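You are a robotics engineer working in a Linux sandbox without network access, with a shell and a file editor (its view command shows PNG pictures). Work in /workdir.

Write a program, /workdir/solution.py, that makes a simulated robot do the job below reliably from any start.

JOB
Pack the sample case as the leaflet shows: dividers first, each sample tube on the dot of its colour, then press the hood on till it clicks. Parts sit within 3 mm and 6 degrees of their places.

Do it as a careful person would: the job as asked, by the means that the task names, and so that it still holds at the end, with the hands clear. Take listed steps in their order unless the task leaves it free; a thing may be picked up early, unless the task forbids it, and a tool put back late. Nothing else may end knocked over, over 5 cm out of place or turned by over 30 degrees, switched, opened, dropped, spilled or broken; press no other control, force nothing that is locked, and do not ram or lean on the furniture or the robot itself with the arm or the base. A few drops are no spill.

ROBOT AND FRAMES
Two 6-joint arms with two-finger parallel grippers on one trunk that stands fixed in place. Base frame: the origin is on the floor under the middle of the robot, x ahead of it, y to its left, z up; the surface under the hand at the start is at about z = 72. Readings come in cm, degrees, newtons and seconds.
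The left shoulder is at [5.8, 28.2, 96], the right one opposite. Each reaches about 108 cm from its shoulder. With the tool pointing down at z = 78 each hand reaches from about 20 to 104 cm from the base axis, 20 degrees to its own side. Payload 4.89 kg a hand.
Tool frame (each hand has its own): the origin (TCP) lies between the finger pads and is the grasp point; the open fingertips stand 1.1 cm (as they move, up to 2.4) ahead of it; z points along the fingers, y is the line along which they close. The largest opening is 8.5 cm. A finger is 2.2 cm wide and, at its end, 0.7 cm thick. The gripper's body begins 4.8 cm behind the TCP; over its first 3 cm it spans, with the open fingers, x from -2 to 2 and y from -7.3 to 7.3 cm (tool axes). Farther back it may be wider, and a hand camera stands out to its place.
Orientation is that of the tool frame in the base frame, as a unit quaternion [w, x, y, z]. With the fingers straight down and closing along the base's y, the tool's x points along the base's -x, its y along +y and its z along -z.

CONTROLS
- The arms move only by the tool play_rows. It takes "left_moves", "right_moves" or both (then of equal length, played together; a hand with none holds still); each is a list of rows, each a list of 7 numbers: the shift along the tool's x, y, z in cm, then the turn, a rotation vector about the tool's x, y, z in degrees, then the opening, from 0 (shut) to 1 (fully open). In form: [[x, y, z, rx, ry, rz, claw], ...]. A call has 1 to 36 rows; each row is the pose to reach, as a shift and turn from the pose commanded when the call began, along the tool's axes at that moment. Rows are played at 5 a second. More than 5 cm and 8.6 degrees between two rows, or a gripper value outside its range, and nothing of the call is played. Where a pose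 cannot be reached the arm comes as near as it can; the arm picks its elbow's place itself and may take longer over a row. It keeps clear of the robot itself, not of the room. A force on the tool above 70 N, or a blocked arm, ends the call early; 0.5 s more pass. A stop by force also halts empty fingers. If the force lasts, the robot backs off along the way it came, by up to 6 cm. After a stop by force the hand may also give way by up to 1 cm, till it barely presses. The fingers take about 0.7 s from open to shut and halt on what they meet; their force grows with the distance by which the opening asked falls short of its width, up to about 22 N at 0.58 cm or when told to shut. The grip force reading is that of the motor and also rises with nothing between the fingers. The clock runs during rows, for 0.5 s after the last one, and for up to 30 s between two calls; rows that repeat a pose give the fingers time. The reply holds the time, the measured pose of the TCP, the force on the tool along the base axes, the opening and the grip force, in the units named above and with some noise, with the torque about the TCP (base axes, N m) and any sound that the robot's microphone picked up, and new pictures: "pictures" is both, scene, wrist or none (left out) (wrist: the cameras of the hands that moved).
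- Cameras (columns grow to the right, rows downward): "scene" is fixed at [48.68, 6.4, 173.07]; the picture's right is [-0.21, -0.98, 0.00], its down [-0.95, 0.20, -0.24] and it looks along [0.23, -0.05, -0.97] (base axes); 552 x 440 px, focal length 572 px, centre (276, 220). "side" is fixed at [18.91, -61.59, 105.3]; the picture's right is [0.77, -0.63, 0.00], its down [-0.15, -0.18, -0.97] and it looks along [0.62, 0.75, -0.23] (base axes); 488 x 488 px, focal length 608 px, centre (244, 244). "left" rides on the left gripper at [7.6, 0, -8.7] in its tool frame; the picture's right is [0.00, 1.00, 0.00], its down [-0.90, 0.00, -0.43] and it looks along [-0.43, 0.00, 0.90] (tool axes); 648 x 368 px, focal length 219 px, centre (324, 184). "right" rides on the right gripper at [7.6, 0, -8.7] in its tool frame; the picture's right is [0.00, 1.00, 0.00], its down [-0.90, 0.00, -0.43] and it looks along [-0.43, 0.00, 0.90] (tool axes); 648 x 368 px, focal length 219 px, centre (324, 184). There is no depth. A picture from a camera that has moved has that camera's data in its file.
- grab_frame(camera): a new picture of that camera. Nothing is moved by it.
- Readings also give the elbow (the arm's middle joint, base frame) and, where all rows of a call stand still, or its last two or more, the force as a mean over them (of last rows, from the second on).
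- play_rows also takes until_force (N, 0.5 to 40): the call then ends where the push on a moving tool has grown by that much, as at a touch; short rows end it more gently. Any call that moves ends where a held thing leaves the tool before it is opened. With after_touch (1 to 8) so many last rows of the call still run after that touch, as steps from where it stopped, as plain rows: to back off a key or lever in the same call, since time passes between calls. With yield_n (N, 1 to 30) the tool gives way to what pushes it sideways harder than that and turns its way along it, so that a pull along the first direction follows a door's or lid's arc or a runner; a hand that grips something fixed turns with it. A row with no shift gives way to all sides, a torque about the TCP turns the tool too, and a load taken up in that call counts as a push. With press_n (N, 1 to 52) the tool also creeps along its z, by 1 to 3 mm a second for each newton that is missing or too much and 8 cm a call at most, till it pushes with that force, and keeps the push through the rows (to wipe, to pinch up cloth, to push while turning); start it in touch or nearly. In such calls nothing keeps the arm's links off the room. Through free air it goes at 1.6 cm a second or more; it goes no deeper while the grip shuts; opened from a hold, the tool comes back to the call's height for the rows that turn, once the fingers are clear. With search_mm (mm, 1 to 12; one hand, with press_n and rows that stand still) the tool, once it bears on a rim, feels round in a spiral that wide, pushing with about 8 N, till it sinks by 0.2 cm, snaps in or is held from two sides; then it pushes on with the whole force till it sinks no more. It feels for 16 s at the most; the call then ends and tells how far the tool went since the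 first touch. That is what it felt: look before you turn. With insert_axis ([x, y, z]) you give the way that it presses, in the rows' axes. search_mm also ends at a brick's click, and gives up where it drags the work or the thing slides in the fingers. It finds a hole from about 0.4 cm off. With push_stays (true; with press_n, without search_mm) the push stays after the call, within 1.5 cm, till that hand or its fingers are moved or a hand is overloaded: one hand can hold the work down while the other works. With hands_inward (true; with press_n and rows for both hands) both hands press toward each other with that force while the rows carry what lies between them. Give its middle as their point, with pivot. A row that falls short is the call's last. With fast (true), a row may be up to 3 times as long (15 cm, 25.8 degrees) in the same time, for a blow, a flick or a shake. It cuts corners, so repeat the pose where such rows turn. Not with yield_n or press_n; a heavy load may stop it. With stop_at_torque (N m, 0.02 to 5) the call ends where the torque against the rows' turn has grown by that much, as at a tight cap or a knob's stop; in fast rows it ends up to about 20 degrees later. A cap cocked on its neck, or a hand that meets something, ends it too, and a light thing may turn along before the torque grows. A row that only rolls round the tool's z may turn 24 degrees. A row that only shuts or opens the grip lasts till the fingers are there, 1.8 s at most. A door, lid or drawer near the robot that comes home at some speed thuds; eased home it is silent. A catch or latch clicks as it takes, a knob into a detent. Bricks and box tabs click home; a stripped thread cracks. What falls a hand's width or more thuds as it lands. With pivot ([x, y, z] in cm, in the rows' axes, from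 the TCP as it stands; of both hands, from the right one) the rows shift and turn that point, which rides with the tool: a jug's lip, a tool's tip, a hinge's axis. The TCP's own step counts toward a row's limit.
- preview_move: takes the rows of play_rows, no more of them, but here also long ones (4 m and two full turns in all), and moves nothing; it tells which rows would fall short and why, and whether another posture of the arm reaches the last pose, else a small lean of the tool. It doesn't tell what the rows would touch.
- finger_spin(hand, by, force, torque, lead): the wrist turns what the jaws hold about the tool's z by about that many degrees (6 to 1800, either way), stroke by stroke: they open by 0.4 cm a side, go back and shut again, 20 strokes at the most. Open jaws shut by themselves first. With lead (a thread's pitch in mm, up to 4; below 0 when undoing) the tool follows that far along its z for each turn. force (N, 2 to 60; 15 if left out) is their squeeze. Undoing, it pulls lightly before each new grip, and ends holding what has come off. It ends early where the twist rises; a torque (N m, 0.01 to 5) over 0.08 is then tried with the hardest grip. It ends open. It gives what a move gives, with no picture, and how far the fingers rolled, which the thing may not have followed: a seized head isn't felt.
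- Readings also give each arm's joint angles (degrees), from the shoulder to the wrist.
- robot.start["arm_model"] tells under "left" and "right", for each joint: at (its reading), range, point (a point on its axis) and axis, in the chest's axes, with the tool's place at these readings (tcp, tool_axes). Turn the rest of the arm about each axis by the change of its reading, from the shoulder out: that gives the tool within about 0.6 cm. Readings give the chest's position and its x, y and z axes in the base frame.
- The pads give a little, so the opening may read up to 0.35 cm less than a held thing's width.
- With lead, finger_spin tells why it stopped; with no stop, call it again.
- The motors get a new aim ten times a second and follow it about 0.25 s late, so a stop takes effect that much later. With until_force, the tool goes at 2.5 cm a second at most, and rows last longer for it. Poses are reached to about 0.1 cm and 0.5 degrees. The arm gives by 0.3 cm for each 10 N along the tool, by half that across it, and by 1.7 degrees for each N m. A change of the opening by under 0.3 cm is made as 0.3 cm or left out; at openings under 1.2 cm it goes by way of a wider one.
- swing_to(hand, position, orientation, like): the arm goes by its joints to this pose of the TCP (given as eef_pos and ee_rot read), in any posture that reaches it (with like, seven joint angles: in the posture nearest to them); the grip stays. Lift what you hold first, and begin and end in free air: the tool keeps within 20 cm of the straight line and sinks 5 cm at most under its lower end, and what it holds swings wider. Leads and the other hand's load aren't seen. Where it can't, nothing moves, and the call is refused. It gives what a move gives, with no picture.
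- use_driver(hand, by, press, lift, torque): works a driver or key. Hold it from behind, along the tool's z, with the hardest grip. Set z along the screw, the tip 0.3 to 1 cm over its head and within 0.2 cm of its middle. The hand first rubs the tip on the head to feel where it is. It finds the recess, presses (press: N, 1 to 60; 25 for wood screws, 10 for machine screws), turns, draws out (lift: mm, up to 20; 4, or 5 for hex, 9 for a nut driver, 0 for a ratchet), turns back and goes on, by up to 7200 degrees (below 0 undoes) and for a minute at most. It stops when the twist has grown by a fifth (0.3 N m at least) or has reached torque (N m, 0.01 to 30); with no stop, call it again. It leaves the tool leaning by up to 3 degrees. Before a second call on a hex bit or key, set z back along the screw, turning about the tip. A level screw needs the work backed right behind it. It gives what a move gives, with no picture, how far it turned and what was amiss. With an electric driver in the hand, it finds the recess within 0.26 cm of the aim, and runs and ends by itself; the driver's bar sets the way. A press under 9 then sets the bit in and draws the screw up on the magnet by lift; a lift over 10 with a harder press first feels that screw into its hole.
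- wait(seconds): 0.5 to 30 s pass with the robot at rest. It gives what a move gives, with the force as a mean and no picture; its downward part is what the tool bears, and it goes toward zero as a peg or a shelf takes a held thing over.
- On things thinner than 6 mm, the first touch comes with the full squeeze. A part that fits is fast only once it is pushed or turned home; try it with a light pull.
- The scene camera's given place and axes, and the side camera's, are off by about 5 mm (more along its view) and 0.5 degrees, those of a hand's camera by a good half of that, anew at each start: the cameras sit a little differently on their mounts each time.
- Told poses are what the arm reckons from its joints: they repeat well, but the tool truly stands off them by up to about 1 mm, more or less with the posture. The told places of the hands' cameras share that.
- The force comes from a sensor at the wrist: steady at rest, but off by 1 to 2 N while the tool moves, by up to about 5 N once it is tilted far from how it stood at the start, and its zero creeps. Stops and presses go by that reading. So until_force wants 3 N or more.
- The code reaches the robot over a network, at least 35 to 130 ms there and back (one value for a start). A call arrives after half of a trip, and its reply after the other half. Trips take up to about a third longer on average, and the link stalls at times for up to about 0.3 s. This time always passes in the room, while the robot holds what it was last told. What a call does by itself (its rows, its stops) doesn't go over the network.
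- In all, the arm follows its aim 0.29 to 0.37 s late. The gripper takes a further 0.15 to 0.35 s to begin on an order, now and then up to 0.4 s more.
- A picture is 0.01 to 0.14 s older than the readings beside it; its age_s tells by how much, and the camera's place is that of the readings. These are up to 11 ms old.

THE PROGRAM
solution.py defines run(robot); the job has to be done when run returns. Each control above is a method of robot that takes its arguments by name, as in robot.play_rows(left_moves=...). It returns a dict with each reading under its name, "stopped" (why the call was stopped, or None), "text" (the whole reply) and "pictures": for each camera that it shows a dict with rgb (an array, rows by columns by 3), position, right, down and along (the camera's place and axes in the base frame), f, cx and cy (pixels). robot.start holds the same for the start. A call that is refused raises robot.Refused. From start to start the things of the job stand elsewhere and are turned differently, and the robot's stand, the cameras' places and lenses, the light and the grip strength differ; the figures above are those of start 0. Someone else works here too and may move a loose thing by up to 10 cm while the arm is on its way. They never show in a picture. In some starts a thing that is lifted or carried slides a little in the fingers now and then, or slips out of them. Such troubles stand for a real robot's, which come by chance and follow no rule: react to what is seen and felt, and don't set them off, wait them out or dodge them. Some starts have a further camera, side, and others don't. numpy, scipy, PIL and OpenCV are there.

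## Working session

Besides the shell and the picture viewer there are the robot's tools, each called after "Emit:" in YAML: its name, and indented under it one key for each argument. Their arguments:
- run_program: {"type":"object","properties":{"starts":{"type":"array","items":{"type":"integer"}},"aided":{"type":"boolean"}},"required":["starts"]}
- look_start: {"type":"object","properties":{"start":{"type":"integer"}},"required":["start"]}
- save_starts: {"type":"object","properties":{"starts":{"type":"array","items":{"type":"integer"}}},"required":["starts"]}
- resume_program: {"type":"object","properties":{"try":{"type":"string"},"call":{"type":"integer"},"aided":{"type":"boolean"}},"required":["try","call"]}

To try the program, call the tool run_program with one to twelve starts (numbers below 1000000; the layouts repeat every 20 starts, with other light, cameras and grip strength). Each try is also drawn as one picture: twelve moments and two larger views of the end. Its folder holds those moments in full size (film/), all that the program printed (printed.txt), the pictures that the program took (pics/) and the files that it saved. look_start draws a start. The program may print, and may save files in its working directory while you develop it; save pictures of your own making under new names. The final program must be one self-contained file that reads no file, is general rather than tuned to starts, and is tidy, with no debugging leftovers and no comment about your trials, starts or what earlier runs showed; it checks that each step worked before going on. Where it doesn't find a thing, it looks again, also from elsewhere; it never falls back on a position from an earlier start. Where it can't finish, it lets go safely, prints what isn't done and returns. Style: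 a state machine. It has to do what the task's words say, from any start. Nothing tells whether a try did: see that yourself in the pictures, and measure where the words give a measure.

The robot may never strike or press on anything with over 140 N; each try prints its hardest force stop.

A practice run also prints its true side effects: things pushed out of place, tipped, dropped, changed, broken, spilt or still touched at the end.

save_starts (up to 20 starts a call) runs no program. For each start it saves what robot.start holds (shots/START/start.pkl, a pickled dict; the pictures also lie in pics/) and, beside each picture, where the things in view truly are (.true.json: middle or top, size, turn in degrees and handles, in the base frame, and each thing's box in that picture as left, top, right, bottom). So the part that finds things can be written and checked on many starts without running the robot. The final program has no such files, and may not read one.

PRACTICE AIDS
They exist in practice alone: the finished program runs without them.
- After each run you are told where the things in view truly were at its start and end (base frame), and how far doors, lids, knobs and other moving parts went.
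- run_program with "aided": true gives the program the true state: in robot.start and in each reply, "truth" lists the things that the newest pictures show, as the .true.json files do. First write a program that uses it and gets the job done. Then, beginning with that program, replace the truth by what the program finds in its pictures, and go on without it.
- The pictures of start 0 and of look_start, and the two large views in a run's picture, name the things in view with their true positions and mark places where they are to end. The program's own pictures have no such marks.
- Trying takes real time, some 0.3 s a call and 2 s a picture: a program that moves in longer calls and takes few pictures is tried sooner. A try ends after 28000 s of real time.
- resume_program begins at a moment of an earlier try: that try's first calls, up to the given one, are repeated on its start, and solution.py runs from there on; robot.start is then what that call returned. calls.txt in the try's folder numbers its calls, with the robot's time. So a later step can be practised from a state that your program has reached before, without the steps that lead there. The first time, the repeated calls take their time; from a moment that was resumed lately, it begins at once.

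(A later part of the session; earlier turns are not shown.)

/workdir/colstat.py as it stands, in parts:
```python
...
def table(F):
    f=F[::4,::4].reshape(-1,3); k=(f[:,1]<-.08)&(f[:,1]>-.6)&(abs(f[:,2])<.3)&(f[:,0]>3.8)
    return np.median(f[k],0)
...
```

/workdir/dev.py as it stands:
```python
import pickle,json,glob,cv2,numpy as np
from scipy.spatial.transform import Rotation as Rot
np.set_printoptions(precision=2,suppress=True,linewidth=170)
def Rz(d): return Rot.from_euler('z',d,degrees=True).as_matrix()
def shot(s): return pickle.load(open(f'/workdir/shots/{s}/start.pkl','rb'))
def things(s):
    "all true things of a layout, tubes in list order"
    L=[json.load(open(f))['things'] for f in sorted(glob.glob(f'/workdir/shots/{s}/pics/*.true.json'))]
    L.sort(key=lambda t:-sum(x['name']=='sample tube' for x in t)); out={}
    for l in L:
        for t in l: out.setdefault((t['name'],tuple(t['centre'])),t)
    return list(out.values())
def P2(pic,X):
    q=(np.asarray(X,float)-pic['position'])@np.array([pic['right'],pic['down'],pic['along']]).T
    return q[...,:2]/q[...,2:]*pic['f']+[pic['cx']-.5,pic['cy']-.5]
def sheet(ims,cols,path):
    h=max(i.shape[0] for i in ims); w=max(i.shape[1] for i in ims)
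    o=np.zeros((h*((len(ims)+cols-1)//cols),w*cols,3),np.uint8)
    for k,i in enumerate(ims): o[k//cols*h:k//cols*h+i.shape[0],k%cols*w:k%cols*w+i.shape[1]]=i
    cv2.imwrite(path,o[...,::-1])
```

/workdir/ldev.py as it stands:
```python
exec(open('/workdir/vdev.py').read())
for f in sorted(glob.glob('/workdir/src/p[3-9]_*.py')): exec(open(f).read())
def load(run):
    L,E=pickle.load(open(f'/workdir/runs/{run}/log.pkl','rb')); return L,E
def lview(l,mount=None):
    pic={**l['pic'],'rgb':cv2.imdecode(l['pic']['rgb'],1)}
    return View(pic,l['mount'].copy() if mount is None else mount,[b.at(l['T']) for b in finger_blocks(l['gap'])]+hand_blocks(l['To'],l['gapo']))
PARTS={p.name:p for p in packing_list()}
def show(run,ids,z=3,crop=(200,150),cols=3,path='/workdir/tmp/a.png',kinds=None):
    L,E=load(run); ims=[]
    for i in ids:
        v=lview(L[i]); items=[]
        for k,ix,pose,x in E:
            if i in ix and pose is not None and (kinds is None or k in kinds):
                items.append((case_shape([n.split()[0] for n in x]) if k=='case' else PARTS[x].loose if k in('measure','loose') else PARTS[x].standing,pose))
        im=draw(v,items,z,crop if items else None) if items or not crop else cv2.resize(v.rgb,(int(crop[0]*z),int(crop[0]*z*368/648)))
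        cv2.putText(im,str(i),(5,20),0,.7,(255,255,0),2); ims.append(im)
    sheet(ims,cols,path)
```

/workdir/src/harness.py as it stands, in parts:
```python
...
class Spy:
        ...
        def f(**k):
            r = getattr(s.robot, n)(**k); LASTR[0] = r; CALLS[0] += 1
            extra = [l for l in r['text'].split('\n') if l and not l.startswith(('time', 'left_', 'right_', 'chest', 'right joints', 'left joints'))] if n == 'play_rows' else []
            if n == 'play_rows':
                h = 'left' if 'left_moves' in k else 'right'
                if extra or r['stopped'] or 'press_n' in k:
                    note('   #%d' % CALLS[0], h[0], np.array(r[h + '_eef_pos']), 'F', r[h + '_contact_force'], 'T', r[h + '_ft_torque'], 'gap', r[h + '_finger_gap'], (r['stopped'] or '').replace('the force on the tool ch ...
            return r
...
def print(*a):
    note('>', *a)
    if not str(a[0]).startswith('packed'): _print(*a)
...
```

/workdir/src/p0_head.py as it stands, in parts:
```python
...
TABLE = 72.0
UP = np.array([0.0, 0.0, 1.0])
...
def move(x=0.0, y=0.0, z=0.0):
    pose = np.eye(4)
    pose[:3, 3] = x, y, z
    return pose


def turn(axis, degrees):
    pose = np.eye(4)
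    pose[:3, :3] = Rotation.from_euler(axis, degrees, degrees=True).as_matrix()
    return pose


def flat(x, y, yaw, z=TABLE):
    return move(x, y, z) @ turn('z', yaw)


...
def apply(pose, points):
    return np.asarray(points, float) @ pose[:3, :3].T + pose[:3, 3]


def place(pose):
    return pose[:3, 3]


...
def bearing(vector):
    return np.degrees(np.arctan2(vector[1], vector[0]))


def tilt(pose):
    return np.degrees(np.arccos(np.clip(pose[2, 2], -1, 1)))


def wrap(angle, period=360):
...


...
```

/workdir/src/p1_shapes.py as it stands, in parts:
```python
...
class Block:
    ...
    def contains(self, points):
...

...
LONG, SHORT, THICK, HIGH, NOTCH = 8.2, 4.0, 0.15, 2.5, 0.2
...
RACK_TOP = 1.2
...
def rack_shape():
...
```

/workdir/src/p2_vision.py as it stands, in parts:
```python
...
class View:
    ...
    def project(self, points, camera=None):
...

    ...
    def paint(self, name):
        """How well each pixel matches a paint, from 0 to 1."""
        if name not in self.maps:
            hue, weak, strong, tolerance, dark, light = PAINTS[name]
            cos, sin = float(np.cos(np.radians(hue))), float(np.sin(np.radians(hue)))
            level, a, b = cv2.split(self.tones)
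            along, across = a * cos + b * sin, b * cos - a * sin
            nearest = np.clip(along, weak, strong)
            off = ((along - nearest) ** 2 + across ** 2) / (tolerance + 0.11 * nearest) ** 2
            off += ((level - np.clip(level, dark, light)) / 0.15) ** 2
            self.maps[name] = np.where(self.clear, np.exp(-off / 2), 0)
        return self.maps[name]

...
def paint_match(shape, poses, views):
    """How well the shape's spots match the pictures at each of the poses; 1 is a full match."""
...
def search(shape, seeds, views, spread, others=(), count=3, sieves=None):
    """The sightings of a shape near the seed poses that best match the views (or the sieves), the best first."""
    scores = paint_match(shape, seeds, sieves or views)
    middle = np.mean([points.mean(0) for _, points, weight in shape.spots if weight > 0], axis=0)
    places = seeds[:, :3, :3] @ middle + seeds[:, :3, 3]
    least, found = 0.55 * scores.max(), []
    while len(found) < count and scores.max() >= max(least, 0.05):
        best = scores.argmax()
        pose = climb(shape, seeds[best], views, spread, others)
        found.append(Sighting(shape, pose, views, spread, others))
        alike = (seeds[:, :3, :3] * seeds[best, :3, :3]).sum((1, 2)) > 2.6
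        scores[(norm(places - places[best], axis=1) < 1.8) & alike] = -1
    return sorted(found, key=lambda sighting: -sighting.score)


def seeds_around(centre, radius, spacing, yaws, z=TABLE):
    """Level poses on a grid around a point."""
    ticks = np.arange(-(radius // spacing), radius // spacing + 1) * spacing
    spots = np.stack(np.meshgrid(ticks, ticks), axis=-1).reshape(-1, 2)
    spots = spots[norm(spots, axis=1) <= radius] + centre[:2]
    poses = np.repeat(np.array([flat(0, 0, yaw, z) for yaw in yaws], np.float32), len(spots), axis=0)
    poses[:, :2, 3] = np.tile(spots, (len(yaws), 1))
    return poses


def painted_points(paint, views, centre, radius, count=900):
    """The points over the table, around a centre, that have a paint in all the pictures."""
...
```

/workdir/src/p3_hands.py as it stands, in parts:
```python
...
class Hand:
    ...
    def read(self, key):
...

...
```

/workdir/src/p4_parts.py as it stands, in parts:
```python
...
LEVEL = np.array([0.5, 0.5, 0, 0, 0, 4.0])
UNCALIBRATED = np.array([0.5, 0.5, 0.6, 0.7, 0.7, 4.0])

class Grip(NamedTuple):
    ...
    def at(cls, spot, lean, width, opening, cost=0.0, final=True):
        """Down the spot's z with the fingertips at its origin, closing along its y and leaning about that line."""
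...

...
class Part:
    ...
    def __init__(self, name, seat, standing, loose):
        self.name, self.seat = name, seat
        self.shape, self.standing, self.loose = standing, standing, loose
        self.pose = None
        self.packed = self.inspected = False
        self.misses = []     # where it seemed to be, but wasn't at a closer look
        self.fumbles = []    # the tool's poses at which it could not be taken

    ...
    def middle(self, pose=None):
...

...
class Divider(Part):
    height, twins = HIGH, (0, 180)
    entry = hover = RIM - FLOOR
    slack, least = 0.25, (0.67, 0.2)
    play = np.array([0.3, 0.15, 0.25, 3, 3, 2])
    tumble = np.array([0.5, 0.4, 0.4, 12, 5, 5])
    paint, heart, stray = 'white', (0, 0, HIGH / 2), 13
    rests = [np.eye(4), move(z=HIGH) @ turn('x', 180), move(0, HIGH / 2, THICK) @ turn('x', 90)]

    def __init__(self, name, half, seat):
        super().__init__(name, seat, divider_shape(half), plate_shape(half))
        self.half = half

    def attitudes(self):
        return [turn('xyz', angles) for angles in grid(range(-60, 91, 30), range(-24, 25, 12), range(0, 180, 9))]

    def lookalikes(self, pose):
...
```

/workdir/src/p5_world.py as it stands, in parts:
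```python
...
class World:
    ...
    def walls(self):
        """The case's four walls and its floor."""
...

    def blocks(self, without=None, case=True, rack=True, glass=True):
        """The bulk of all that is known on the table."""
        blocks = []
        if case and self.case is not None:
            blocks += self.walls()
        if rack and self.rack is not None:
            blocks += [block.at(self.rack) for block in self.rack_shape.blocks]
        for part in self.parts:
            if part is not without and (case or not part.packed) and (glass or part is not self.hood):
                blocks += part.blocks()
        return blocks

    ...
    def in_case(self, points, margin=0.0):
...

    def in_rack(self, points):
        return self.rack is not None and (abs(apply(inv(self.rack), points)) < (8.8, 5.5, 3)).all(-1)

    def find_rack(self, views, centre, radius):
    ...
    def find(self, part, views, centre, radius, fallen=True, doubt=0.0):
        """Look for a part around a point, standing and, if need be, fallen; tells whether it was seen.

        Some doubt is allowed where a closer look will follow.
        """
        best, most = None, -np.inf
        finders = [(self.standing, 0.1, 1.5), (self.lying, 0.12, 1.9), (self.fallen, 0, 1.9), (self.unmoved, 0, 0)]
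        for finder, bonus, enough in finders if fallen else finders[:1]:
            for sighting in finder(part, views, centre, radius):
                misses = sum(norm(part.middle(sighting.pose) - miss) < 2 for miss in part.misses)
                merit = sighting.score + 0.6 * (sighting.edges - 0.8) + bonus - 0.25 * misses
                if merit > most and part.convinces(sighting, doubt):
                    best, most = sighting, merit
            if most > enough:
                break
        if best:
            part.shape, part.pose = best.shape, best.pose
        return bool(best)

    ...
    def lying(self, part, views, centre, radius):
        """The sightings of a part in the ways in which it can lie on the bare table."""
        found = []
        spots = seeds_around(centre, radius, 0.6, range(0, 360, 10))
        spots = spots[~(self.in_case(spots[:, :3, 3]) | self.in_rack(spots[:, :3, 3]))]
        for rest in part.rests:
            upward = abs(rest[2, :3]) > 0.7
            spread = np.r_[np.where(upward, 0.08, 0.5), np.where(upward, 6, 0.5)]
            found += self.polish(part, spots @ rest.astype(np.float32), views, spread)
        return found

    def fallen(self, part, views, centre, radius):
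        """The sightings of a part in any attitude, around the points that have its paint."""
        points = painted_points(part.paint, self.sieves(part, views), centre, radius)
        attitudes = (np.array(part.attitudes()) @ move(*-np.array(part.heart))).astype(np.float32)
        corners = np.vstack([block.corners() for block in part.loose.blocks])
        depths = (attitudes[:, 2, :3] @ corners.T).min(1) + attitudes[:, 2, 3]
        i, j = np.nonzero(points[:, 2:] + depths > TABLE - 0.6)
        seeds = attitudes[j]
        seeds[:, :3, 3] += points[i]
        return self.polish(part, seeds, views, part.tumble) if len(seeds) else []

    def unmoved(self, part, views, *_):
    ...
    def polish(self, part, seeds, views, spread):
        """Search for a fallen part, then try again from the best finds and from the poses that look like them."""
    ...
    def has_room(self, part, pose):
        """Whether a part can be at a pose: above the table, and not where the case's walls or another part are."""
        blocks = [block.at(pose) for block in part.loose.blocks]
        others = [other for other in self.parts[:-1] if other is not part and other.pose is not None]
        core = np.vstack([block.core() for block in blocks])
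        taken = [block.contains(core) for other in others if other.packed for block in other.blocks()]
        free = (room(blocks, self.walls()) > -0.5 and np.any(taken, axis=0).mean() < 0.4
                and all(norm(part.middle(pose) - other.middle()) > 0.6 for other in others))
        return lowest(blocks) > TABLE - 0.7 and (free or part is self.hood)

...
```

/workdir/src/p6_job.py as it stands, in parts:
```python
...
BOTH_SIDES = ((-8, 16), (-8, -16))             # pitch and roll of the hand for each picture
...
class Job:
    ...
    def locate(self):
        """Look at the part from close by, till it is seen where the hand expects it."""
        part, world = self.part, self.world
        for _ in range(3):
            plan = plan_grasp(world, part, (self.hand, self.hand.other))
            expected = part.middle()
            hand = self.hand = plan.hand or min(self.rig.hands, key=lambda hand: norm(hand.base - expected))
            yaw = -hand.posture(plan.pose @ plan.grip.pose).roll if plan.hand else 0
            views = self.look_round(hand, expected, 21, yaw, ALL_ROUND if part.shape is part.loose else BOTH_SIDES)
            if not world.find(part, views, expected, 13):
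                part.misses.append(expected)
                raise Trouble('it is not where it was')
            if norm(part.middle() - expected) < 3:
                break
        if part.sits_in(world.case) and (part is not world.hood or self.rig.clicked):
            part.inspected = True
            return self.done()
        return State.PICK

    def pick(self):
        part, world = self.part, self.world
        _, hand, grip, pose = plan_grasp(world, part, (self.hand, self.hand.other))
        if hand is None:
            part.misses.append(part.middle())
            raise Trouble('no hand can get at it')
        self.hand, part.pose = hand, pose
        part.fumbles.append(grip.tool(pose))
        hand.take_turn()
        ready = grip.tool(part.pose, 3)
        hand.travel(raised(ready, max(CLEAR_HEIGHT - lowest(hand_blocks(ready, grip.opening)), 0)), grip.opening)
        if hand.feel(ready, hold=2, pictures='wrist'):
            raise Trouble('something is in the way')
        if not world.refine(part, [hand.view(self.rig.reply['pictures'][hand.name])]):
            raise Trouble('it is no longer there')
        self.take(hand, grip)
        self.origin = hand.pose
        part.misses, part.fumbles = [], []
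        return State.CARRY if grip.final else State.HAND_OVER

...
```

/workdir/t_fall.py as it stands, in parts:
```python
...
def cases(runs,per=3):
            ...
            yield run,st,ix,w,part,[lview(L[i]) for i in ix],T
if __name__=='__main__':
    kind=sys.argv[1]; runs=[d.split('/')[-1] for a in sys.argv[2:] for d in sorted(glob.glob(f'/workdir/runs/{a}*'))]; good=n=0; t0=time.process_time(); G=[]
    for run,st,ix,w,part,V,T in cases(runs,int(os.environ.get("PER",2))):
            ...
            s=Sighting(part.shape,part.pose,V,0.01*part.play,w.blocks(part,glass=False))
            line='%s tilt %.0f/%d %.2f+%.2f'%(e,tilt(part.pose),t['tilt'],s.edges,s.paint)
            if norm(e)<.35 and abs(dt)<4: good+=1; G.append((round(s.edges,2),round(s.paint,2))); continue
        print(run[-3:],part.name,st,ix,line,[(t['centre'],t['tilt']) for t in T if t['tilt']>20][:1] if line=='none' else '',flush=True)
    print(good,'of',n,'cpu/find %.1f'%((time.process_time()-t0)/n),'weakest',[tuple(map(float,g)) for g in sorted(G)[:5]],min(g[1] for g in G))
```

```bash
cd /workdir && python dsum.py 023 022 021 && cat vdev.py tmp/drop.py
```

```text
130 red #143 !slipped out of fingers (90.2/90) w3.6/s0/c21 !is no longer there (91.2/90) w3.6/s1/c22 OK
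132 first short #53 !slipped out of fingers (1.2/1) w0.3/s0/c0 OK
132 third short #111 !slipped out of fingers (179.3/0 OFF 4.3) w0.3/s35/c28 !can not be made out in fin !can not be made out in fin !does not go in !its seat is out of reach !its seat is out of reach w0.3/s7/c1 !case is not where was !case is not where was !case is not in sight w2.5/s0/c21 !is no longer there FAIL
133 purple #232 !slipped out of fingers (90.0/90) w3.6/s0/c22 OK
136 first short #53 !slipped out of fingers (23.8/24) w0.3/s24/c4 !fingers missed it (12.7/13) w0.3/s12/c1 !fingers missed it (78.2/11 OFF 1.2) w0.3/s33/c29 !is no longer there (77.3/11 OFF 1.2) w0.3/s33/c30 !fingers missed it (8.2/9) w0.3/s16/c2 !fingers missed it (9.2/11) w0.3/s16/c2 !fingers missed it (11.6/11) w0.3/s18/c4 !fingers missed it (14.7/15) w0.3/s14/c4 !fingers missed it (9.6/11) w0.3/s27/c4 !fingers missed it FAIL
138 long #34 !slipped out of fingers (0.3/0) OK
138 hood #331 !slipped out of fingers (0.2/0) w1.2/s30/c7 OK
120 long #27 (91.7/91) w2.5/s13/c22 OK
120 first short #77 (91.9/90) w8.0/s6/c41 OK
120 second short #128 (0.8/0) w0.3/s1/c0 OK
120 third short #164 (0.4/0) w0.3/s1/c1 OK
121 long #27 (0.2/0) w0.3/s0/c0 OK
121 first short #61 (89.2/90) w8.0/s2/c36 OK
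121 second short #113 (0.4/0) w0.3/s0/c1 OK
121 third short #149 (89.7/90) w2.5/s1/c24 OK
122 long #27 (90.3/90) w2.5/s1/c23 OK
122 first short #78 (0.2/0) w0.3/s0/c2 OK
122 second short #116 (0.9/1) w0.3/s1/c0 OK
122 third short #152 (0.7/10) w0.3/s1/c0 OK
123 long #27 (0.9/0) w0.3/s1/c1 OK
123 first short #64 (1.0/0) w0.3/s0/c7 OK
123 second short #100 (0.3/1) w0.3/s0/c0 OK
123 third short #139 (1.5/0) w0.3/s1/c0 !slipped out of fingers (0.3/0) w0.3/s0/c0 OK
124 long #26 (4.9/0) w0.3/s35/c33 !does not go in !something is in way !its seat is out of reach w0.3/s28/c28 OK
124 first short #213 (90.9/90) w2.5/s2/c25 OK
124 second short #264 (90.6/90 OFF 1.1) w2.5/s3/c32 OK
124 third short #317 (90.3/90 OFF 2.6) w2.5/s1/c25 OK
125 long #27 (0.7/10) w0.3/s1/c2 OK
125 first short #61 (107.4/0 OFF 28.4) !is not where was (89.9/1 OFF 18.4) !is not where was (90.0/1 OFF 21.1) !is not where was (89.7/1 OFF 18.4) !is not where was (116.3/0 OFF 26.3) !is not where was FAIL
126 long #27 (0.3/0) w0.3/s0/c1 OK
126 first short #65 (91.4/90) w8.0/s3/c28 !slipped out of fingers !slipped out of fingers (91.4/90) w0.3/s19/c21 OK
126 second short #141 (24.9/0 OFF 0.8) !is not where was (89.8/0 OFF 2.5) !is not where was (90.0/90) w2.5/s1/c22 OK
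126 third short #224 (90.4/90 OFF 1.2) noplan !no hand can get at it (91.1/90) w2.5/s1/c25 OK
127 long #27 (99.9/104) w2.5/s13/c26 OK
127 first short #78 (0.7/0) w0.3/s0/c6 OK
127 second short #114 (0.6/0) w0.3/s0/c5 OK
127 third short #152 (0.7/0) w0.3/s1/c0 OK
import pickle,json,glob,time,sys
for f in ('p0_head','p1_shapes','p2_vision'): exec(open(f'/workdir/src/{f}.py').read())
from dev import shot,things,sheet
np.set_printoptions(precision=2,suppress=True,linewidth=170)
def tool(p,R):
    T=move(*p); T[:3,:3]=R; return T
def mkview(l,mount=None):
    pic=l['pic']; v=View(pic,np.zeros(6) if mount is None else mount)
    T=l['T'] if 'T' in l else tool(l['p'],l['R'])
    v.blocks=[b.at(T) for b in finger_blocks(l['gap'])]; return v
def startviews(s):
    S=shot(s); out=[]
    for h in ('left','right'):
        q=S[h+'_ee_rot']; R=Rotation.from_quat([*q[1:],q[0]]).as_matrix()
        out.append(mkview(dict(pic=S['pictures'][h],p=S[h+'_eef_pos'],R=R,gap=S[h+'_finger_gap'])))
    return out
def draw(view,items,z=2,crop=None,others=(),mask=False):
    im=view.rgb.copy()
    if mask: im[~view.clear]=(im[~view.clear]*.6+(90,0,90)).astype(np.uint8)
    im=cv2.resize(im,None,fx=z,fy=z,interpolation=cv2.INTER_CUBIC); P=[]
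    for shape,pose in items:
        pts,pix,nn,sg=view.outline(shape,pose,others); P.append(view.project(apply(pose,shape.edges[:,:3])))
        if not len(pts): continue
        off,st=view.trace(pix,nn,sg,2)
        for p,o,s in zip(pix,off,st):
            cv2.circle(im,tuple(((p+.5)*z*16-8).astype(int).tolist()),14,(0,255,0) if abs(o)<.9 and s>.015 else (255,0,0),-1,cv2.LINE_AA,4)
    if crop:
        c=np.vstack(P).mean(0) if crop is True or len(crop)==2 else crop[2:]; w,h=(200,150) if crop is True else crop[:2]
        x0=int(np.clip(c[0]-w/2,0,648-w)*z); y0=int(np.clip(c[1]-h/2,0,368-h)*z); im=im[y0:y0+int(h*z),x0:x0+int(w*z)]
    return im
def tthings(l):
    T=l['truth']; return T['things'] if isinstance(T,dict) else T
def tpose(t): return flat(*t['centre'][:2],t['yaw'],t['foot_top_z'][0])
PATIENCE = 6
DROP = DROPLIST
def EXTRA(j):
    rng = np.random.default_rng(int(abs(j.rig.reply['right_eef_pos'][0]) * 100) + SEED); todo = list(DROP)
    carry0, give0, choose0 = j.carry, j.set_down, j.choose
    def carry():
        if j.part.name not in todo: return carry0()
        todo.remove(j.part.name); hand = j.hand; u = rng.uniform(0, 1); j.setbacks = 0
        if u < 0.35 and j.part.middle()[2] < TABLE + 8: hand.go(raised(hand.aim, 2 + 18 * u), pace=1.5); nxt = raised(hand.aim, 3)
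        else:
            j.lift(); seat = plan_seat(j.world, j.part, hand, j.grip).pose
            a = hand.aim; way = between(a, raised(seat @ j.grip.pose, CLEAR_HEIGHT - seat[2, 3])); f = (max(u - 0.35, 0) / 0.65) ** 1.5
            hand.go(a @ step(way * f), pace=3); nxt = hand.aim @ step(way * min(1 - f, 6 / norm(way[:3]), 20 / (norm(way[3:]) + 1e-6)))
        note('FORCED DROP', j.part.name, 'u %.2f' % u, place(hand.aim))
        try: hand.go(nxt, opening=min(j.grip.width + 0.5, 8.5), pace=1.5)
        finally: hand.grip(0)
        raise Trouble('forced drop')
    def set_down():
        out = give0()
        if j.part is None or not isinstance(j.part, Tube): return out
        print('SKIP', j.part.name); j.world.parts.remove(j.part); j.setbacks = 0
        while j.part.name in todo: todo.remove(j.part.name)
        j.part = None
        return State.CHOOSE
    def choose():
        if not todo and j.part is not None and j.part.packed: print('ALL DROPS RECOVERED'); return State.STOPPED
        return choose0()
    j.carry, j.set_down, j.choose = carry, set_down, choose
```

```bash
cd /workdir && cat > t_view.py <<'EOF'
"""t_view.py RUN:ix,ix,ix ... : crops around the true place of the part in work"""
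exec(open('/workdir/t_fall.py').read().split("if __name__")[0])
ims=[]
for a in sys.argv[1:]:
    run,ids=a.split(':'); ids=[int(i) for i in ids.split(',')]
    for r,st,ix,w,part,V,T in cases([run],9):
        if ix[0]!=ids[0]: continue
        c=part.middle(); t=min(T,key=lambda t:norm(np.subtract(t['centre'],c))) if T else None
        print(a,part.name,st,t and {k:t[k] for k in ('centre','tilt','yaw','size') if k in t})
        for v in (V+V)[:3]:
            p=v.project(np.array([t['centre'] if t else c]))[0]; w_,h_=(200,110) if 'long' in part.name else (130,72); z=520/w_
            x0=int(np.clip(p[0]-w_/2,0,648-w_)); y0=int(np.clip(p[1]-h_/2,0,368-h_))
            im=cv2.resize(v.rgb[y0:y0+h_,x0:x0+w_],(520,286),interpolation=cv2.INTER_CUBIC); cv2.putText(im,run[-3:]+' %d'%ix[0],(5,20),0,.6,(255,255,0),2); ims.append(im)
sheet(ims,3,'/workdir/tmp/a.png')
EOF
python t_view.py 023_start124:103 023_start126:26 023_start126:54 023_start126:76 023_start126:113
```

```text
023_start124:103 third short divider seek {'centre': [72.7, -5.6, 73.3], 'tilt': 90, 'yaw': 6.0, 'size': [8.0, 0.3, 2.5]}
023_start126:26 long divider locate {'centre': [77.1, -13.4, 74.5], 'tilt': 0, 'yaw': 5.0, 'size': [16.4, 0.3, 2.5]}
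023_start126:54 first short divider locate {'centre': [75.8, -14.4, 73.3], 'tilt': 90, 'yaw': 1.0, 'size': [8.0, 0.3, 2.5]}
023_start126:76 second short divider seek {'centre': [50.4, 4.2, 72.1], 'tilt': 90, 'yaw': 64.0, 'size': [8.0, 0.3, 2.5]}
023_start126:113 third short divider seek {'centre': [77.5, -16.3, 73.3], 'tilt': 90, 'yaw': -1.0, 'size': [8.0, 0.3, 2.5]}
```

View /workdir/tmp/a.png

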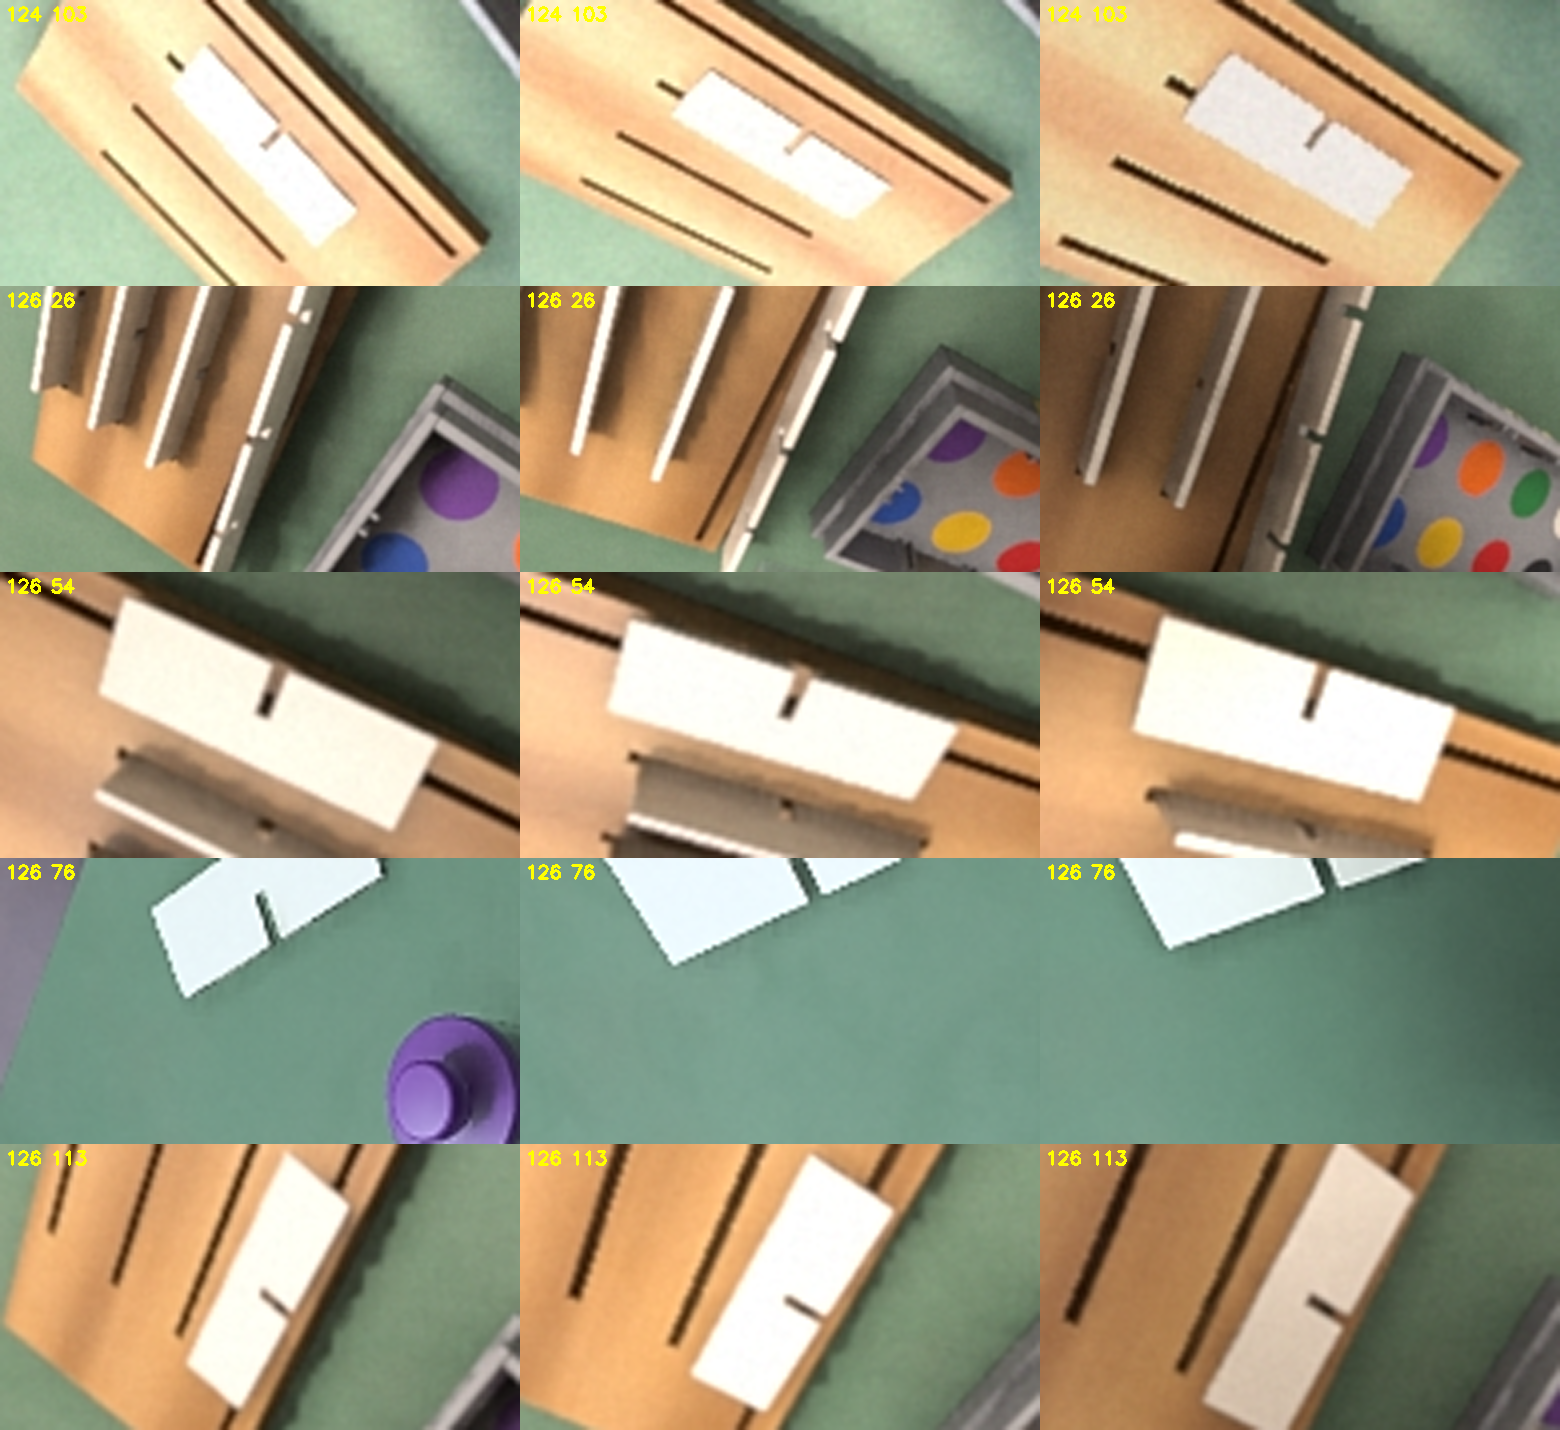

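```bash
cd /workdir && cat > t_cache.py <<'EOF'
"""t_cache.py KIND RUNPREFIXES: list the fallen cases with their truth in rack / case axes"""
exec(open('/workdir/t_fall.py').read().split("if __name__")[0])
kind=sys.argv[1]; runs=[d.split('/')[-1] for a in sys.argv[2:] for d in sorted(glob.glob(f'/workdir/runs/{a}*'))]
for run,st,ix,w,part,V,T in cases(runs,1):
    if kind not in part.name or st!='seek' or not T: continue
    c=part.middle(); t=min(T,key=lambda t:norm(np.subtract(t['centre'],c)))
    r=apply(inv(w.rack),t['centre']); k=apply(inv(w.case),t['centre'])
    where=('rack',r.round(1),round(wrap(t['yaw']-bearing(w.rack[:,0]),180))) if (abs(r[:2])<(10,7)).all() else ('case',k.round(1),round(wrap(t['yaw']-bearing(w.case[:,0]),180))) if (abs(k[:2])<(10,6)).all() else ('table',t['centre'][2])
    print(run[-3:],part.name[:12],'tilt',t['tilt'],*where,'d %.0f'%norm((c-t['centre'])[:2]))
EOF
python t_cache.py divider 014 016 017 018 019 021 023
```

```text
106 first short  tilt 90 rack [-0.9 -0.2  1.3] 1 d 5
110 long divider tilt 0 rack [-0.   4.5  1.8] 0 d 0
110 second short tilt 1 rack [-1.   6.9  1.3] 13 d 3
111 long divider tilt 90 table 72.1 d 1
111 second short tilt 99 case [-1.2  1.4  2.2] -63 d 2
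112 long divider tilt 12 case [ 3.5 -1.9  3.4] 5 d 4
112 second short tilt 90 rack [0.1 1.1 1.3] 4 d 5
113 long divider tilt 80 case [ 6.2 -3.1  3. ] -55 d 2
113 third short  tilt 52 rack [-1.9 -6.2  0.8] 0 d 5
114 long divider tilt 93 table 75.4 d 2
114 third short  tilt 123 rack [-1.7  6.4  0.8] 0 d 3
116 long divider tilt 90 table 72.1 d 5
116 third short  tilt 15 case [-9.3  4.7  1.2] 89 d 3Traceback (most recent call last):
  File "/workdir/t_cache.py", line 4, in <module>
    for run,st,ix,w,part,V,T in cases(runs,1):
                                ~~~~~^^^^^^^^
  File "<string>", line 5, in cases
  File "<string>", line 4, in load
FileNotFoundError: [Errno 2] No such file or directory: '/workdir/runs/019_start113/log.pkl'
```

```bash
cd /workdir && python t_cache.py divider 021 023
```

```text
131 second short tilt 0 rack [0.  1.4 1.7] 0 d 0
132 first short  tilt 1 rack [ 0.1 -4.6  1.8] 0 d 0
132 third short  tilt 1 rack [-0.   2.   2.5] 16 d 4
136 first short  tilt 24 rack [ 1.  -1.7  2.4] 1 d 7
138 long divider tilt 0 case [-0.   0.   1.8] -1 d 0
120 long divider tilt 91 case [ 4.5 -0.9  2.5] -2 d 3
120 first short  tilt 90 rack [ 0.5 -4.1  1.3] 0 d 7
120 second short tilt 0 rack [0.2 1.4 1.7] 0 d 0
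120 third short  tilt 0 rack [ 0.  -1.5  1.7] 0 d 0
121 long divider tilt 0 rack [-0.   4.5  1.7] 0 d 0
121 first short  tilt 90 rack [ 1.1 -4.8  1.3] 26 d 9
121 second short tilt 0 table 73.3 d 3
121 third short  tilt 90 rack [ 0.5 -1.7  1.3] 3 d 6
122 long divider tilt 90 rack [0.  3.3 1.3] 0 d 1
122 first short  tilt 0 table 73.2 d 5
122 second short tilt 1 case [ 7.8 -2.6  4.3] -89 d 6
122 third short  tilt 10 rack [ 0.3 -1.4  1.7] 0 d 0
123 long divider tilt 0 rack [-0.   4.5  1.7] 0 d 0
123 first short  tilt 0 rack [-0.3 -3.   2.4] 0 d 5
123 second short tilt 1 rack [0.1 1.5 1.8] 0 d 0
123 third short  tilt 0 rack [ 0.3 -1.5  1.7] 0 d 0
124 long divider tilt 0 rack [0.1 5.1 2.4] -5 d 3
124 first short  tilt 90 case [-2.6  2.3  3.2] -74 d 3
124 second short tilt 90 rack [0.4 5.  1.3] 0 d 3
124 third short  tilt 90 rack [0.7 1.8 1.3] -2 d 7
125 long divider tilt 10 rack [-0.   4.4  1.8] 0 d 0
125 first short  tilt 1 rack [0.8 0.8 2.5] -4 d 5
126 long divider tilt 0 rack [0.2 5.2 2.5] 5 d 3
126 first short  tilt 90 rack [-0.   4.2  1.3] 2 d 2
126 second short tilt 90 table 72.1 d 16
126 third short  tilt 90 rack [0.7 3.3 1.3] -2 d 6
127 long divider tilt 104 table 72.8 d 3
127 first short  tilt 0 rack [ 1.  -3.   2.4] -2 d 5
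127 second short tilt 0 rack [4.5 6.5 1.2] -8 d 6
127 third short  tilt 0 rack [5.6 4.4 2.4] -12 d 6
```

```bash
cd /workdir && python - <<'EOF'
import re
def sub(f,a,b):
    s=open(f).read(); assert s.count(a)==1,(f,a,s.count(a)); open(f,'w').write(s.replace(a,b))
W='src/p5_world.py'; V='src/p2_vision.py'; P='src/p4_parts.py'; J='src/p6_job.py'
sub(V,'''        """How well each pixel matches a paint, from 0 to 1."""
        if name not in self.maps:
''','''        """How well each pixel matches a paint, from 0 to 1. A streak is white and thin."""
        if name == 'streak':
            return cv2.morphologyEx(self.paint('white'), cv2.MORPH_TOPHAT, np.ones((7, 7)))
        if name not in self.maps:
''')
sub(W,'''        finders = [(self.standing, 0.1, 1.5), (self.lying, 0.12, 1.9), (self.fallen, 0, 1.9), (self.unmoved, 0, 0)]
''','''        finders = [(self.standing, 0.1, 1.5), (self.lying, 0.12, 1.9), (self.on_edge, 0, 1.9), (self.fallen, 0, 1.9),
                   (self.unmoved, 0, 0)]
''')
sub(W,'''        """The sightings of a part in the ways in which it can lie on the bare table."""
        found = []
        spots = seeds_around(centre, radius, 0.6, range(0, 360, 10))
        spots = spots[~(self.in_case(spots[:, :3, 3]) | self.in_rack(spots[:, :3, 3]))]
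''','''        """The sightings of a part in the ways in which it can lie on the table or on the rack."""
        found = []
        spots = seeds_around(centre, radius, 0.6, range(0, 360, 10))
        spots = spots[~self.in_case(spots[:, :3, 3])]
        spots[:, 2, 3] += RACK_TOP * self.in_rack(spots[:, :3, 3])
''')
sub(W,'''    def fallen(self, part, views, centre, radius):
''','''    def on_edge(self, part, views, centre, radius):
        """The sightings of a divider that has landed upright, by its top alone: its faces may be in the shade."""
        if not isinstance(part, Divider):
            return []
        sieves = self.sieves(part, views)
        feet = painted_points('streak', sieves, centre, radius) - HIGH * UP
        feet = feet[feet[:, 2] > TABLE - 0.4]
        seeds = np.repeat(np.array([turn('z', yaw) for yaw in range(0, 180, 4)], np.float32), len(feet), axis=0)
        seeds[:, :3, 3] = np.tile(feet, (45, 1))
        if not len(seeds):
            return []
        found = search(part.standing, seeds, views, np.array([0.6, 0.25, 0.3, 0, 1, 3]), self.blocks(part, glass=False), 8, sieves)
        return [sighting for sighting in found if self.has_room(part, sighting.pose)]

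    def fallen(self, part, views, centre, radius):
''')
sub(W,'''        """Whether a part can be at a pose: above the table, and not where the case's walls or another part are."""
''','''        """Whether a part can be at a pose: above the table, and not where the case, the rack or another part are."""
''')
sub(W,'''        taken = [block.contains(core) for other in others if other.packed for block in other.blocks()]
''','''        solid = self.fixtures() + [block for other in others if other.packed for block in other.blocks()]
        taken = [block.contains(core) for block in solid]
''')
sub(W,'''    def blocks(self, without=None, case=True, rack=True, glass=True):
        """The bulk of all that is known on the table."""
        blocks = []
        if case and self.case is not None:
            blocks += self.walls()
        if rack and self.rack is not None:
            blocks += [block.at(self.rack) for block in self.rack_shape.blocks]
''','''    def fixtures(self, case=True, rack=True):
        """The bulk of the case and of the rack."""
        blocks = self.walls() if case and self.case is not None else []
        return blocks + [block.at(self.rack) for block in self.rack_shape.blocks if rack and self.rack is not None]

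    def blocks(self, without=None, case=True, rack=True, glass=True):
        """The bulk of all that is known on the table."""
        blocks = self.fixtures(case, rack)
''')
sub(P,'''    rests = [np.eye(4), move(z=HIGH) @ turn('x', 180), move(0, HIGH / 2, THICK) @ turn('x', 90)]
''','''    rests = [np.eye(4), move(0, HIGH / 2, THICK) @ turn('x', 90)]
''')
sub(W,'''                merit = sighting.score + 0.6 * (sighting.edges - 0.8) + bonus - 0.25 * misses
''','''                merit = sighting.score + 0.6 * (sighting.edges - 0.8) + bonus - 0.25 * misses
                merit -= 0.15 * (tilt(sighting.pose) > 150)
''')
sub(J,'''ALL_ROUND if part.shape is part.loose else BOTH_SIDES)''','''ALL_ROUND if self.setbacks else BOTH_SIDES)''')
EOF
cat > t_fall2.py <<'EOF'
"""t_fall2.py KIND RUNPREFIXES : parallel offline test, remembers results to show changes"""
import os; os.environ['OMP_NUM_THREADS']=os.environ['OPENBLAS_NUM_THREADS']='1'
exec(open('/workdir/t_fall.py').read().split("if __name__")[0])
cv2.setNumThreads(1)
from multiprocessing import Pool
def one(run):
    out=[]
    if not os.path.exists(f'/workdir/runs/{run}/log.pkl'): return out
    for run,st,ix,w,part,V,T in cases([run],int(os.environ.get("PER",2))):
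        if kind not in part.name: continue
        if ONLY and f'{run[-3:]}:{ix[0]}' not in ONLY: continue
        c=np.r_[part.middle()[:2],TABLE+2]; part.pose=None
        if not T or min(norm(np.subtract(t['centre'],c)[:2]) for t in T)>(14 if st=='seek' else 11): continue
        t0=time.process_time(); who={}
        for n in ('standing','lying','on_edge','fallen'):
            def mk(n,f):
                def g(*a):
                    o=f(*a)
                    for s in o: who[id(s.pose)]=(n,s)
                    return o
                return g
            setattr(w,n,mk(n,getattr(w,n)))
        ok=w.find(part,V,c,part.stray if st=='seek' else 13,doubt=.15*(st=='seek')); line='none'; good=False; by=''
        if ok:
            t=min(T,key=lambda t:norm(part.middle()-t['centre'])); e=part.middle()-t['centre']; dt=tilt(part.pose)-t['tilt']
            by,s=who[id(part.pose)]
            line='%s tilt %.0f/%d %.2f+%.2f %s'%(e,tilt(part.pose),t['tilt'],s.edges,s.paint,by)
            good=norm(e)<.4 and abs(dt)<(11 if by in('standing','on_edge') else 4)
        if ONLY or not good:
            t=min(T,key=lambda t:norm(np.subtract(t['centre'],c)))
            near=sorted((round(float(norm(part.middle(s.pose)-t['centre'])),1),n,round(float(tilt(s.pose))),'%.2f+%.2f'%(s.edges,s.paint)) for n,s in who.values())[:3]
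            print(f'{run[-3:]}:{ix[0]}',part.name[:12],st,line,'| nearest',' '.join('%s/%s/%s/%s'%x for x in near),flush=True)
        out.append((good,by,time.process_time()-t0))
    return out
kind=sys.argv[1]; ONLY=[a for a in sys.argv[2:] if ':' in a]
runs=[d.split('/')[-1] for a in sys.argv[2:] if ':' not in a for d in sorted(glob.glob(f'/workdir/runs/{a}*'))]
if ONLY: runs=[r for r in runs if any(o[:3]==r[-3:] for o in ONLY)]
with Pool(2) as p: R=sum(p.map(one,runs,1),[])
import collections
print(sum(r[0] for r in R),'of',len(R),dict(collections.Counter(r[1] for r in R if r[0])),'cpu/find %.1f'%np.mean([r[2] for r in R]))
EOF
time PER=2 python t_fall2.py divider 023_start124 023_start125 023_start126 021_start132
```

```text
124:49 long divider locate [0.02 0.06 0.41] tilt 169/172 0.76+0.52 fallen | nearest 0.2/lying/178/0.63+0.39 0.3/lying/1/0.53+0.38 0.3/lying/1/0.55+0.37
126:41 first short  locate [ 0.14 -3.17  0.37] tilt 0/90 1.00+0.92 on_edge | nearest 0.1/lying/90/0.83+0.49 0.1/lying/90/0.83+0.49 0.1/lying/90/0.83+0.49
132:81 third short  locate [ 0.1  -0.71 -0.43] tilt 8/1 0.82+0.81 standing | nearest 7.0/standing/2/0.34+0.31 20.7/standing/8/0.82+0.81
24 of 27 {'on_edge': 6, 'lying': 11, 'fallen': 3, 'standing': 4} cpu/find 15.3
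real	3m49.673s
user	6m55.316s
sys	0m1.500s
```

```bash
cd /workdir && cat > tmp/x.py <<'EOF'
exec(open('/workdir/t_fall.py').read().split("if __name__")[0])
for run,i0 in (('023_start126',41),('021_start132',81)):
  for r,st,ix,w,part,V,T in cases([run],9):
    if ix[0]!=i0: continue
    print(run,part.name,ix,'rack',place(w.rack),bearing(w.rack[:,0]))
    for p in w.parts[:4]: print('  ',p.name,p.packed,None if p.pose is None else (p.middle(),apply(inv(w.rack),p.middle()),round(tilt(p.pose))))
    L,E=load(run); print([(t['name'][:8],t['centre'],t['tilt'],t['yaw']) for t in L[ix[0]]['truth'] if 'divider' in t['name']])
EOF
python tmp/x.py
```

```text
023_start126 first short divider [41, 42, 43] rack [ 76.95 -18.57  72.  ] 0.4205763313950278
   long divider True (array([78.01, -0.22, 73.72]), array([ 1.19, 18.33,  1.72]), 0)
   first short divider False (array([ 76.8 , -14.26,  73.38]), array([-0.12,  4.31,  1.38]), 91)
   second short divider False (array([ 76.88, -16.98,  73.93]), array([-0.06,  1.59,  1.93]), 1)
   third short divider False (array([ 76.87, -19.95,  73.93]), array([-0.09, -1.39,  1.93]), 1)
[('long div', [78.1, -0.3, 73.8], 0, 87.0), ('short di', [76.8, -14.3, 73.3], 90, 2.0), ('short di', [76.9, -20.1, 73.7], 0, 0.0), ('short di', [76.9, -17.3, 73.7], 11, 0.0), ('divider ', [76.9, -18.6, 72.6], 0, 0.0)]
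021_start132 third short divider [81, 82, 83] rack [ 61.27 -13.98  72.  ] 15.571563255948556
   long divider True (array([54.11,  0.98, 73.75]), array([-2.88, 16.33,  1.75]), 0)
   first short divider True (array([49.91,  0.93, 73.75]), array([-6.94, 17.42,  1.75]), 0)
   second short divider True (array([54.11,  0.98, 73.75]), array([-2.88, 16.33,  1.75]), 0)
   third short divider False (array([57.38,  5.52, 76.37]), array([ 1.48, 19.83,  4.37]), 6)
[('long div', [57.3, 7.5, 75.8], 162, -90.0), ('short di', [60.9, 4.7, 75.0], 97, -116.0), ('short di', [60.8, -12.1, 74.5], 1, 32.0), ('short di', [59.0, 1.8, 74.1], 94, 167.0), ('divider ', [61.3, -14.1, 72.6], 0, 16.0)]
```

```bash
cd /workdir && cat > ed.py <<'EOF'
def sub(f,a,b):
    s=open(f).read(); assert s.count(a)==1,(f,a,s.count(a)); open(f,'w').write(s.replace(a,b))
H='src/p0_head.py'; S='src/p1_shapes.py'; V='src/p2_vision.py'; R='src/p3_hands.py'; P='src/p4_parts.py'; W='src/p5_world.py'; J='src/p6_job.py'
EOF
python - <<'EOF'
exec(open('ed.py').read())
sub(W,'''        seeds = np.repeat(np.array([turn('z', yaw) for yaw in range(0, 180, 4)], np.float32), len(feet), axis=0)
        seeds[:, :3, 3] = np.tile(feet, (45, 1))
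        if not len(seeds):
            return []
        found = search(part.standing, seeds, views, np.array([0.6, 0.25, 0.3, 0, 1, 3]), self.blocks(part, glass=False), 8, sieves)
        return [sighting for sighting in found if self.has_room(part, sighting.pose)]
''','''        seeds = seeds_at(feet[feet[:, 2] > TABLE - 0.4], range(0, 180, 4))
        found = search(part.standing, seeds, views, ON_EDGE, self.blocks(part, glass=False), 8, sieves)
        return [sighting for sighting in found
                if self.has_room(part, sighting.pose) and not self.in_rack(place(sighting.pose), RACK_TOP - 0.3)]
''')
sub(W,'''        feet = feet[feet[:, 2] > TABLE - 0.4]
''','')
sub(W,'''    def in_rack(self, points):
        return self.rack is not None and (abs(apply(inv(self.rack), points)) < (8.8, 5.5, 3)).all(-1)
''','''    def in_rack(self, points, height=3.0):
        return self.rack is not None and (abs(apply(inv(self.rack), points)) < (8.8, 5.5, height)).all(-1)
''')
sub(W,'''        return self.polish(part, seeds, views, part.tumble) if len(seeds) else []
''','''        return self.polish(part, seeds, views, part.tumble)
''')
sub(V,'''    scores = paint_match(shape, seeds, sieves or views)
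    middle''','''    if not len(seeds):
        return []
    scores = paint_match(shape, seeds, sieves or views)
    middle''')
sub(V,'''def seeds_around(centre, radius, spacing, yaws, z=TABLE):
    """Level poses on a grid around a point."""
    ticks = np.arange(-(radius // spacing), radius // spacing + 1) * spacing
    spots = np.stack(np.meshgrid(ticks, ticks), axis=-1).reshape(-1, 2)
    spots = spots[norm(spots, axis=1) <= radius] + centre[:2]
    poses = np.repeat(np.array([flat(0, 0, yaw, z) for yaw in yaws], np.float32), len(spots), axis=0)
    poses[:, :2, 3] = np.tile(spots, (len(yaws), 1))
    return poses
''','''def seeds_at(points, yaws):
    """Level poses at some points."""
    poses = np.repeat(np.array([turn('z', yaw) for yaw in yaws], np.float32), len(points), axis=0)
    poses[:, :3, 3] = np.tile(points, (len(yaws), 1))
    return poses


def seeds_around(centre, radius, spacing, yaws):
    """Level poses on the table, on a grid around a point."""
    ticks = np.arange(-(radius // spacing), radius // spacing + 1) * spacing
    spots = np.stack(np.meshgrid(ticks, ticks, 0), axis=-1).reshape(-1, 3)
    return seeds_at(spots[norm(spots, axis=1) <= radius] + (*centre[:2], TABLE), yaws)
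''')
sub(P,'''UNCALIBRATED =''','''ON_EDGE = np.array([0.6, 0.25, 0.3, 0, 1.0, 3.0])
UNCALIBRATED =''')
sub(P,'''        self.packed = self.inspected = False
''','''        self.handled = self.packed = self.inspected = False
''')
sub(W,'''        finders = [(self.standing, 0.1, 1.5), (self.lying, 0.12, 1.9), (self.on_edge, 0, 1.9), (self.fallen, 0, 1.9),
                   (self.unmoved, 0, 0)]
        for finder, bonus, enough in finders if fallen else finders[:1]:
''','''        finders = [(self.standing, 0.1), (self.lying, 0.12), (self.on_edge, 0), (self.fallen, 0), (self.unmoved, 0)]
        for finder, bonus in finders if fallen else finders[:1]:
''')
sub(W,'''            if most > enough:
''','''            if most > (1.9 if part.handled else 1.5):
''')
sub(J,'''        self.hand, part.pose = hand, pose
''','''        self.hand, part.pose, part.handled = hand, pose, True
''')
EOF
sed -i 's/c=np.r_\[part.middle()\[:2\],TABLE+2\]; part.pose=None/c=np.r_[part.middle()[:2],TABLE+2]; part.pose=None; part.handled=True/' t_fall2.py
PER=1 nohup python t_fall2.py divider 014 016 017 018 021 023 > tmp/o1.txt 2>&1; cat tmp/o1.txt
```

```text
112:23 long divider seek [-0.27  0.29  0.27] tilt 2/12 0.68+0.61 on_edge | nearest 0.5/on_edge/2/0.68+0.61 1.8/on_edge/1/0.61+0.60 2.5/fallen/33/0.63+0.46
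111:49 second short seek [ -0.53 -12.07  -2.03] tilt 90/99 0.94+0.84 lying | nearest 1.7/standing/2/0.29+0.44 11.1/lying/0/0.38+0.64 11.1/lying/0/0.40+0.64
111:52 second short locate [ 0.08 -0.03 -0.11] tilt 95/99 0.93+0.94 fallen | nearest 0.1/fallen/82/0.80+0.95 0.1/fallen/82/0.80+0.95 0.1/fallen/82/0.80+0.95
114:23 long divider seek [ 0.06 -0.12 -0.05] tilt 89/93 0.98+0.63 fallen | nearest 0.1/fallen/88/0.98+0.63 0.1/fallen/89/0.97+0.63 0.1/fallen/89/0.97+0.63
114:65 third short  seek [-2.5   3.16  0.89] tilt 91/123 0.92+0.65 fallen | nearest 0.4/lying/0/0.50+0.61 0.4/lying/0/0.50+0.61 0.5/lying/0/0.50+0.61
116:58 third short  seek [-0.04  0.34  0.06] tilt 0/15 0.94+0.90 on_edge | nearest 0.3/lying/0/0.76+0.32 0.3/lying/0/0.76+0.32 0.3/lying/0/0.76+0.33
136:31 first short  seek [ 0.1   0.45 -0.21] tilt 0/24 0.82+0.83 on_edge | nearest 0.1/fallen/24/0.80+0.80 0.1/fallen/24/0.80+0.80 0.1/fallen/24/0.80+0.80
136:34 first short  locate [ 0.1   0.43 -0.16] tilt 0/24 0.88+0.91 on_edge | nearest 0.1/fallen/24/0.85+0.83 0.1/fallen/24/0.85+0.83 0.1/fallen/24/0.85+0.83
84 of 92 {'lying': 27, 'standing': 25, 'on_edge': 15, 'fallen': 17} cpu/find 7.4
```

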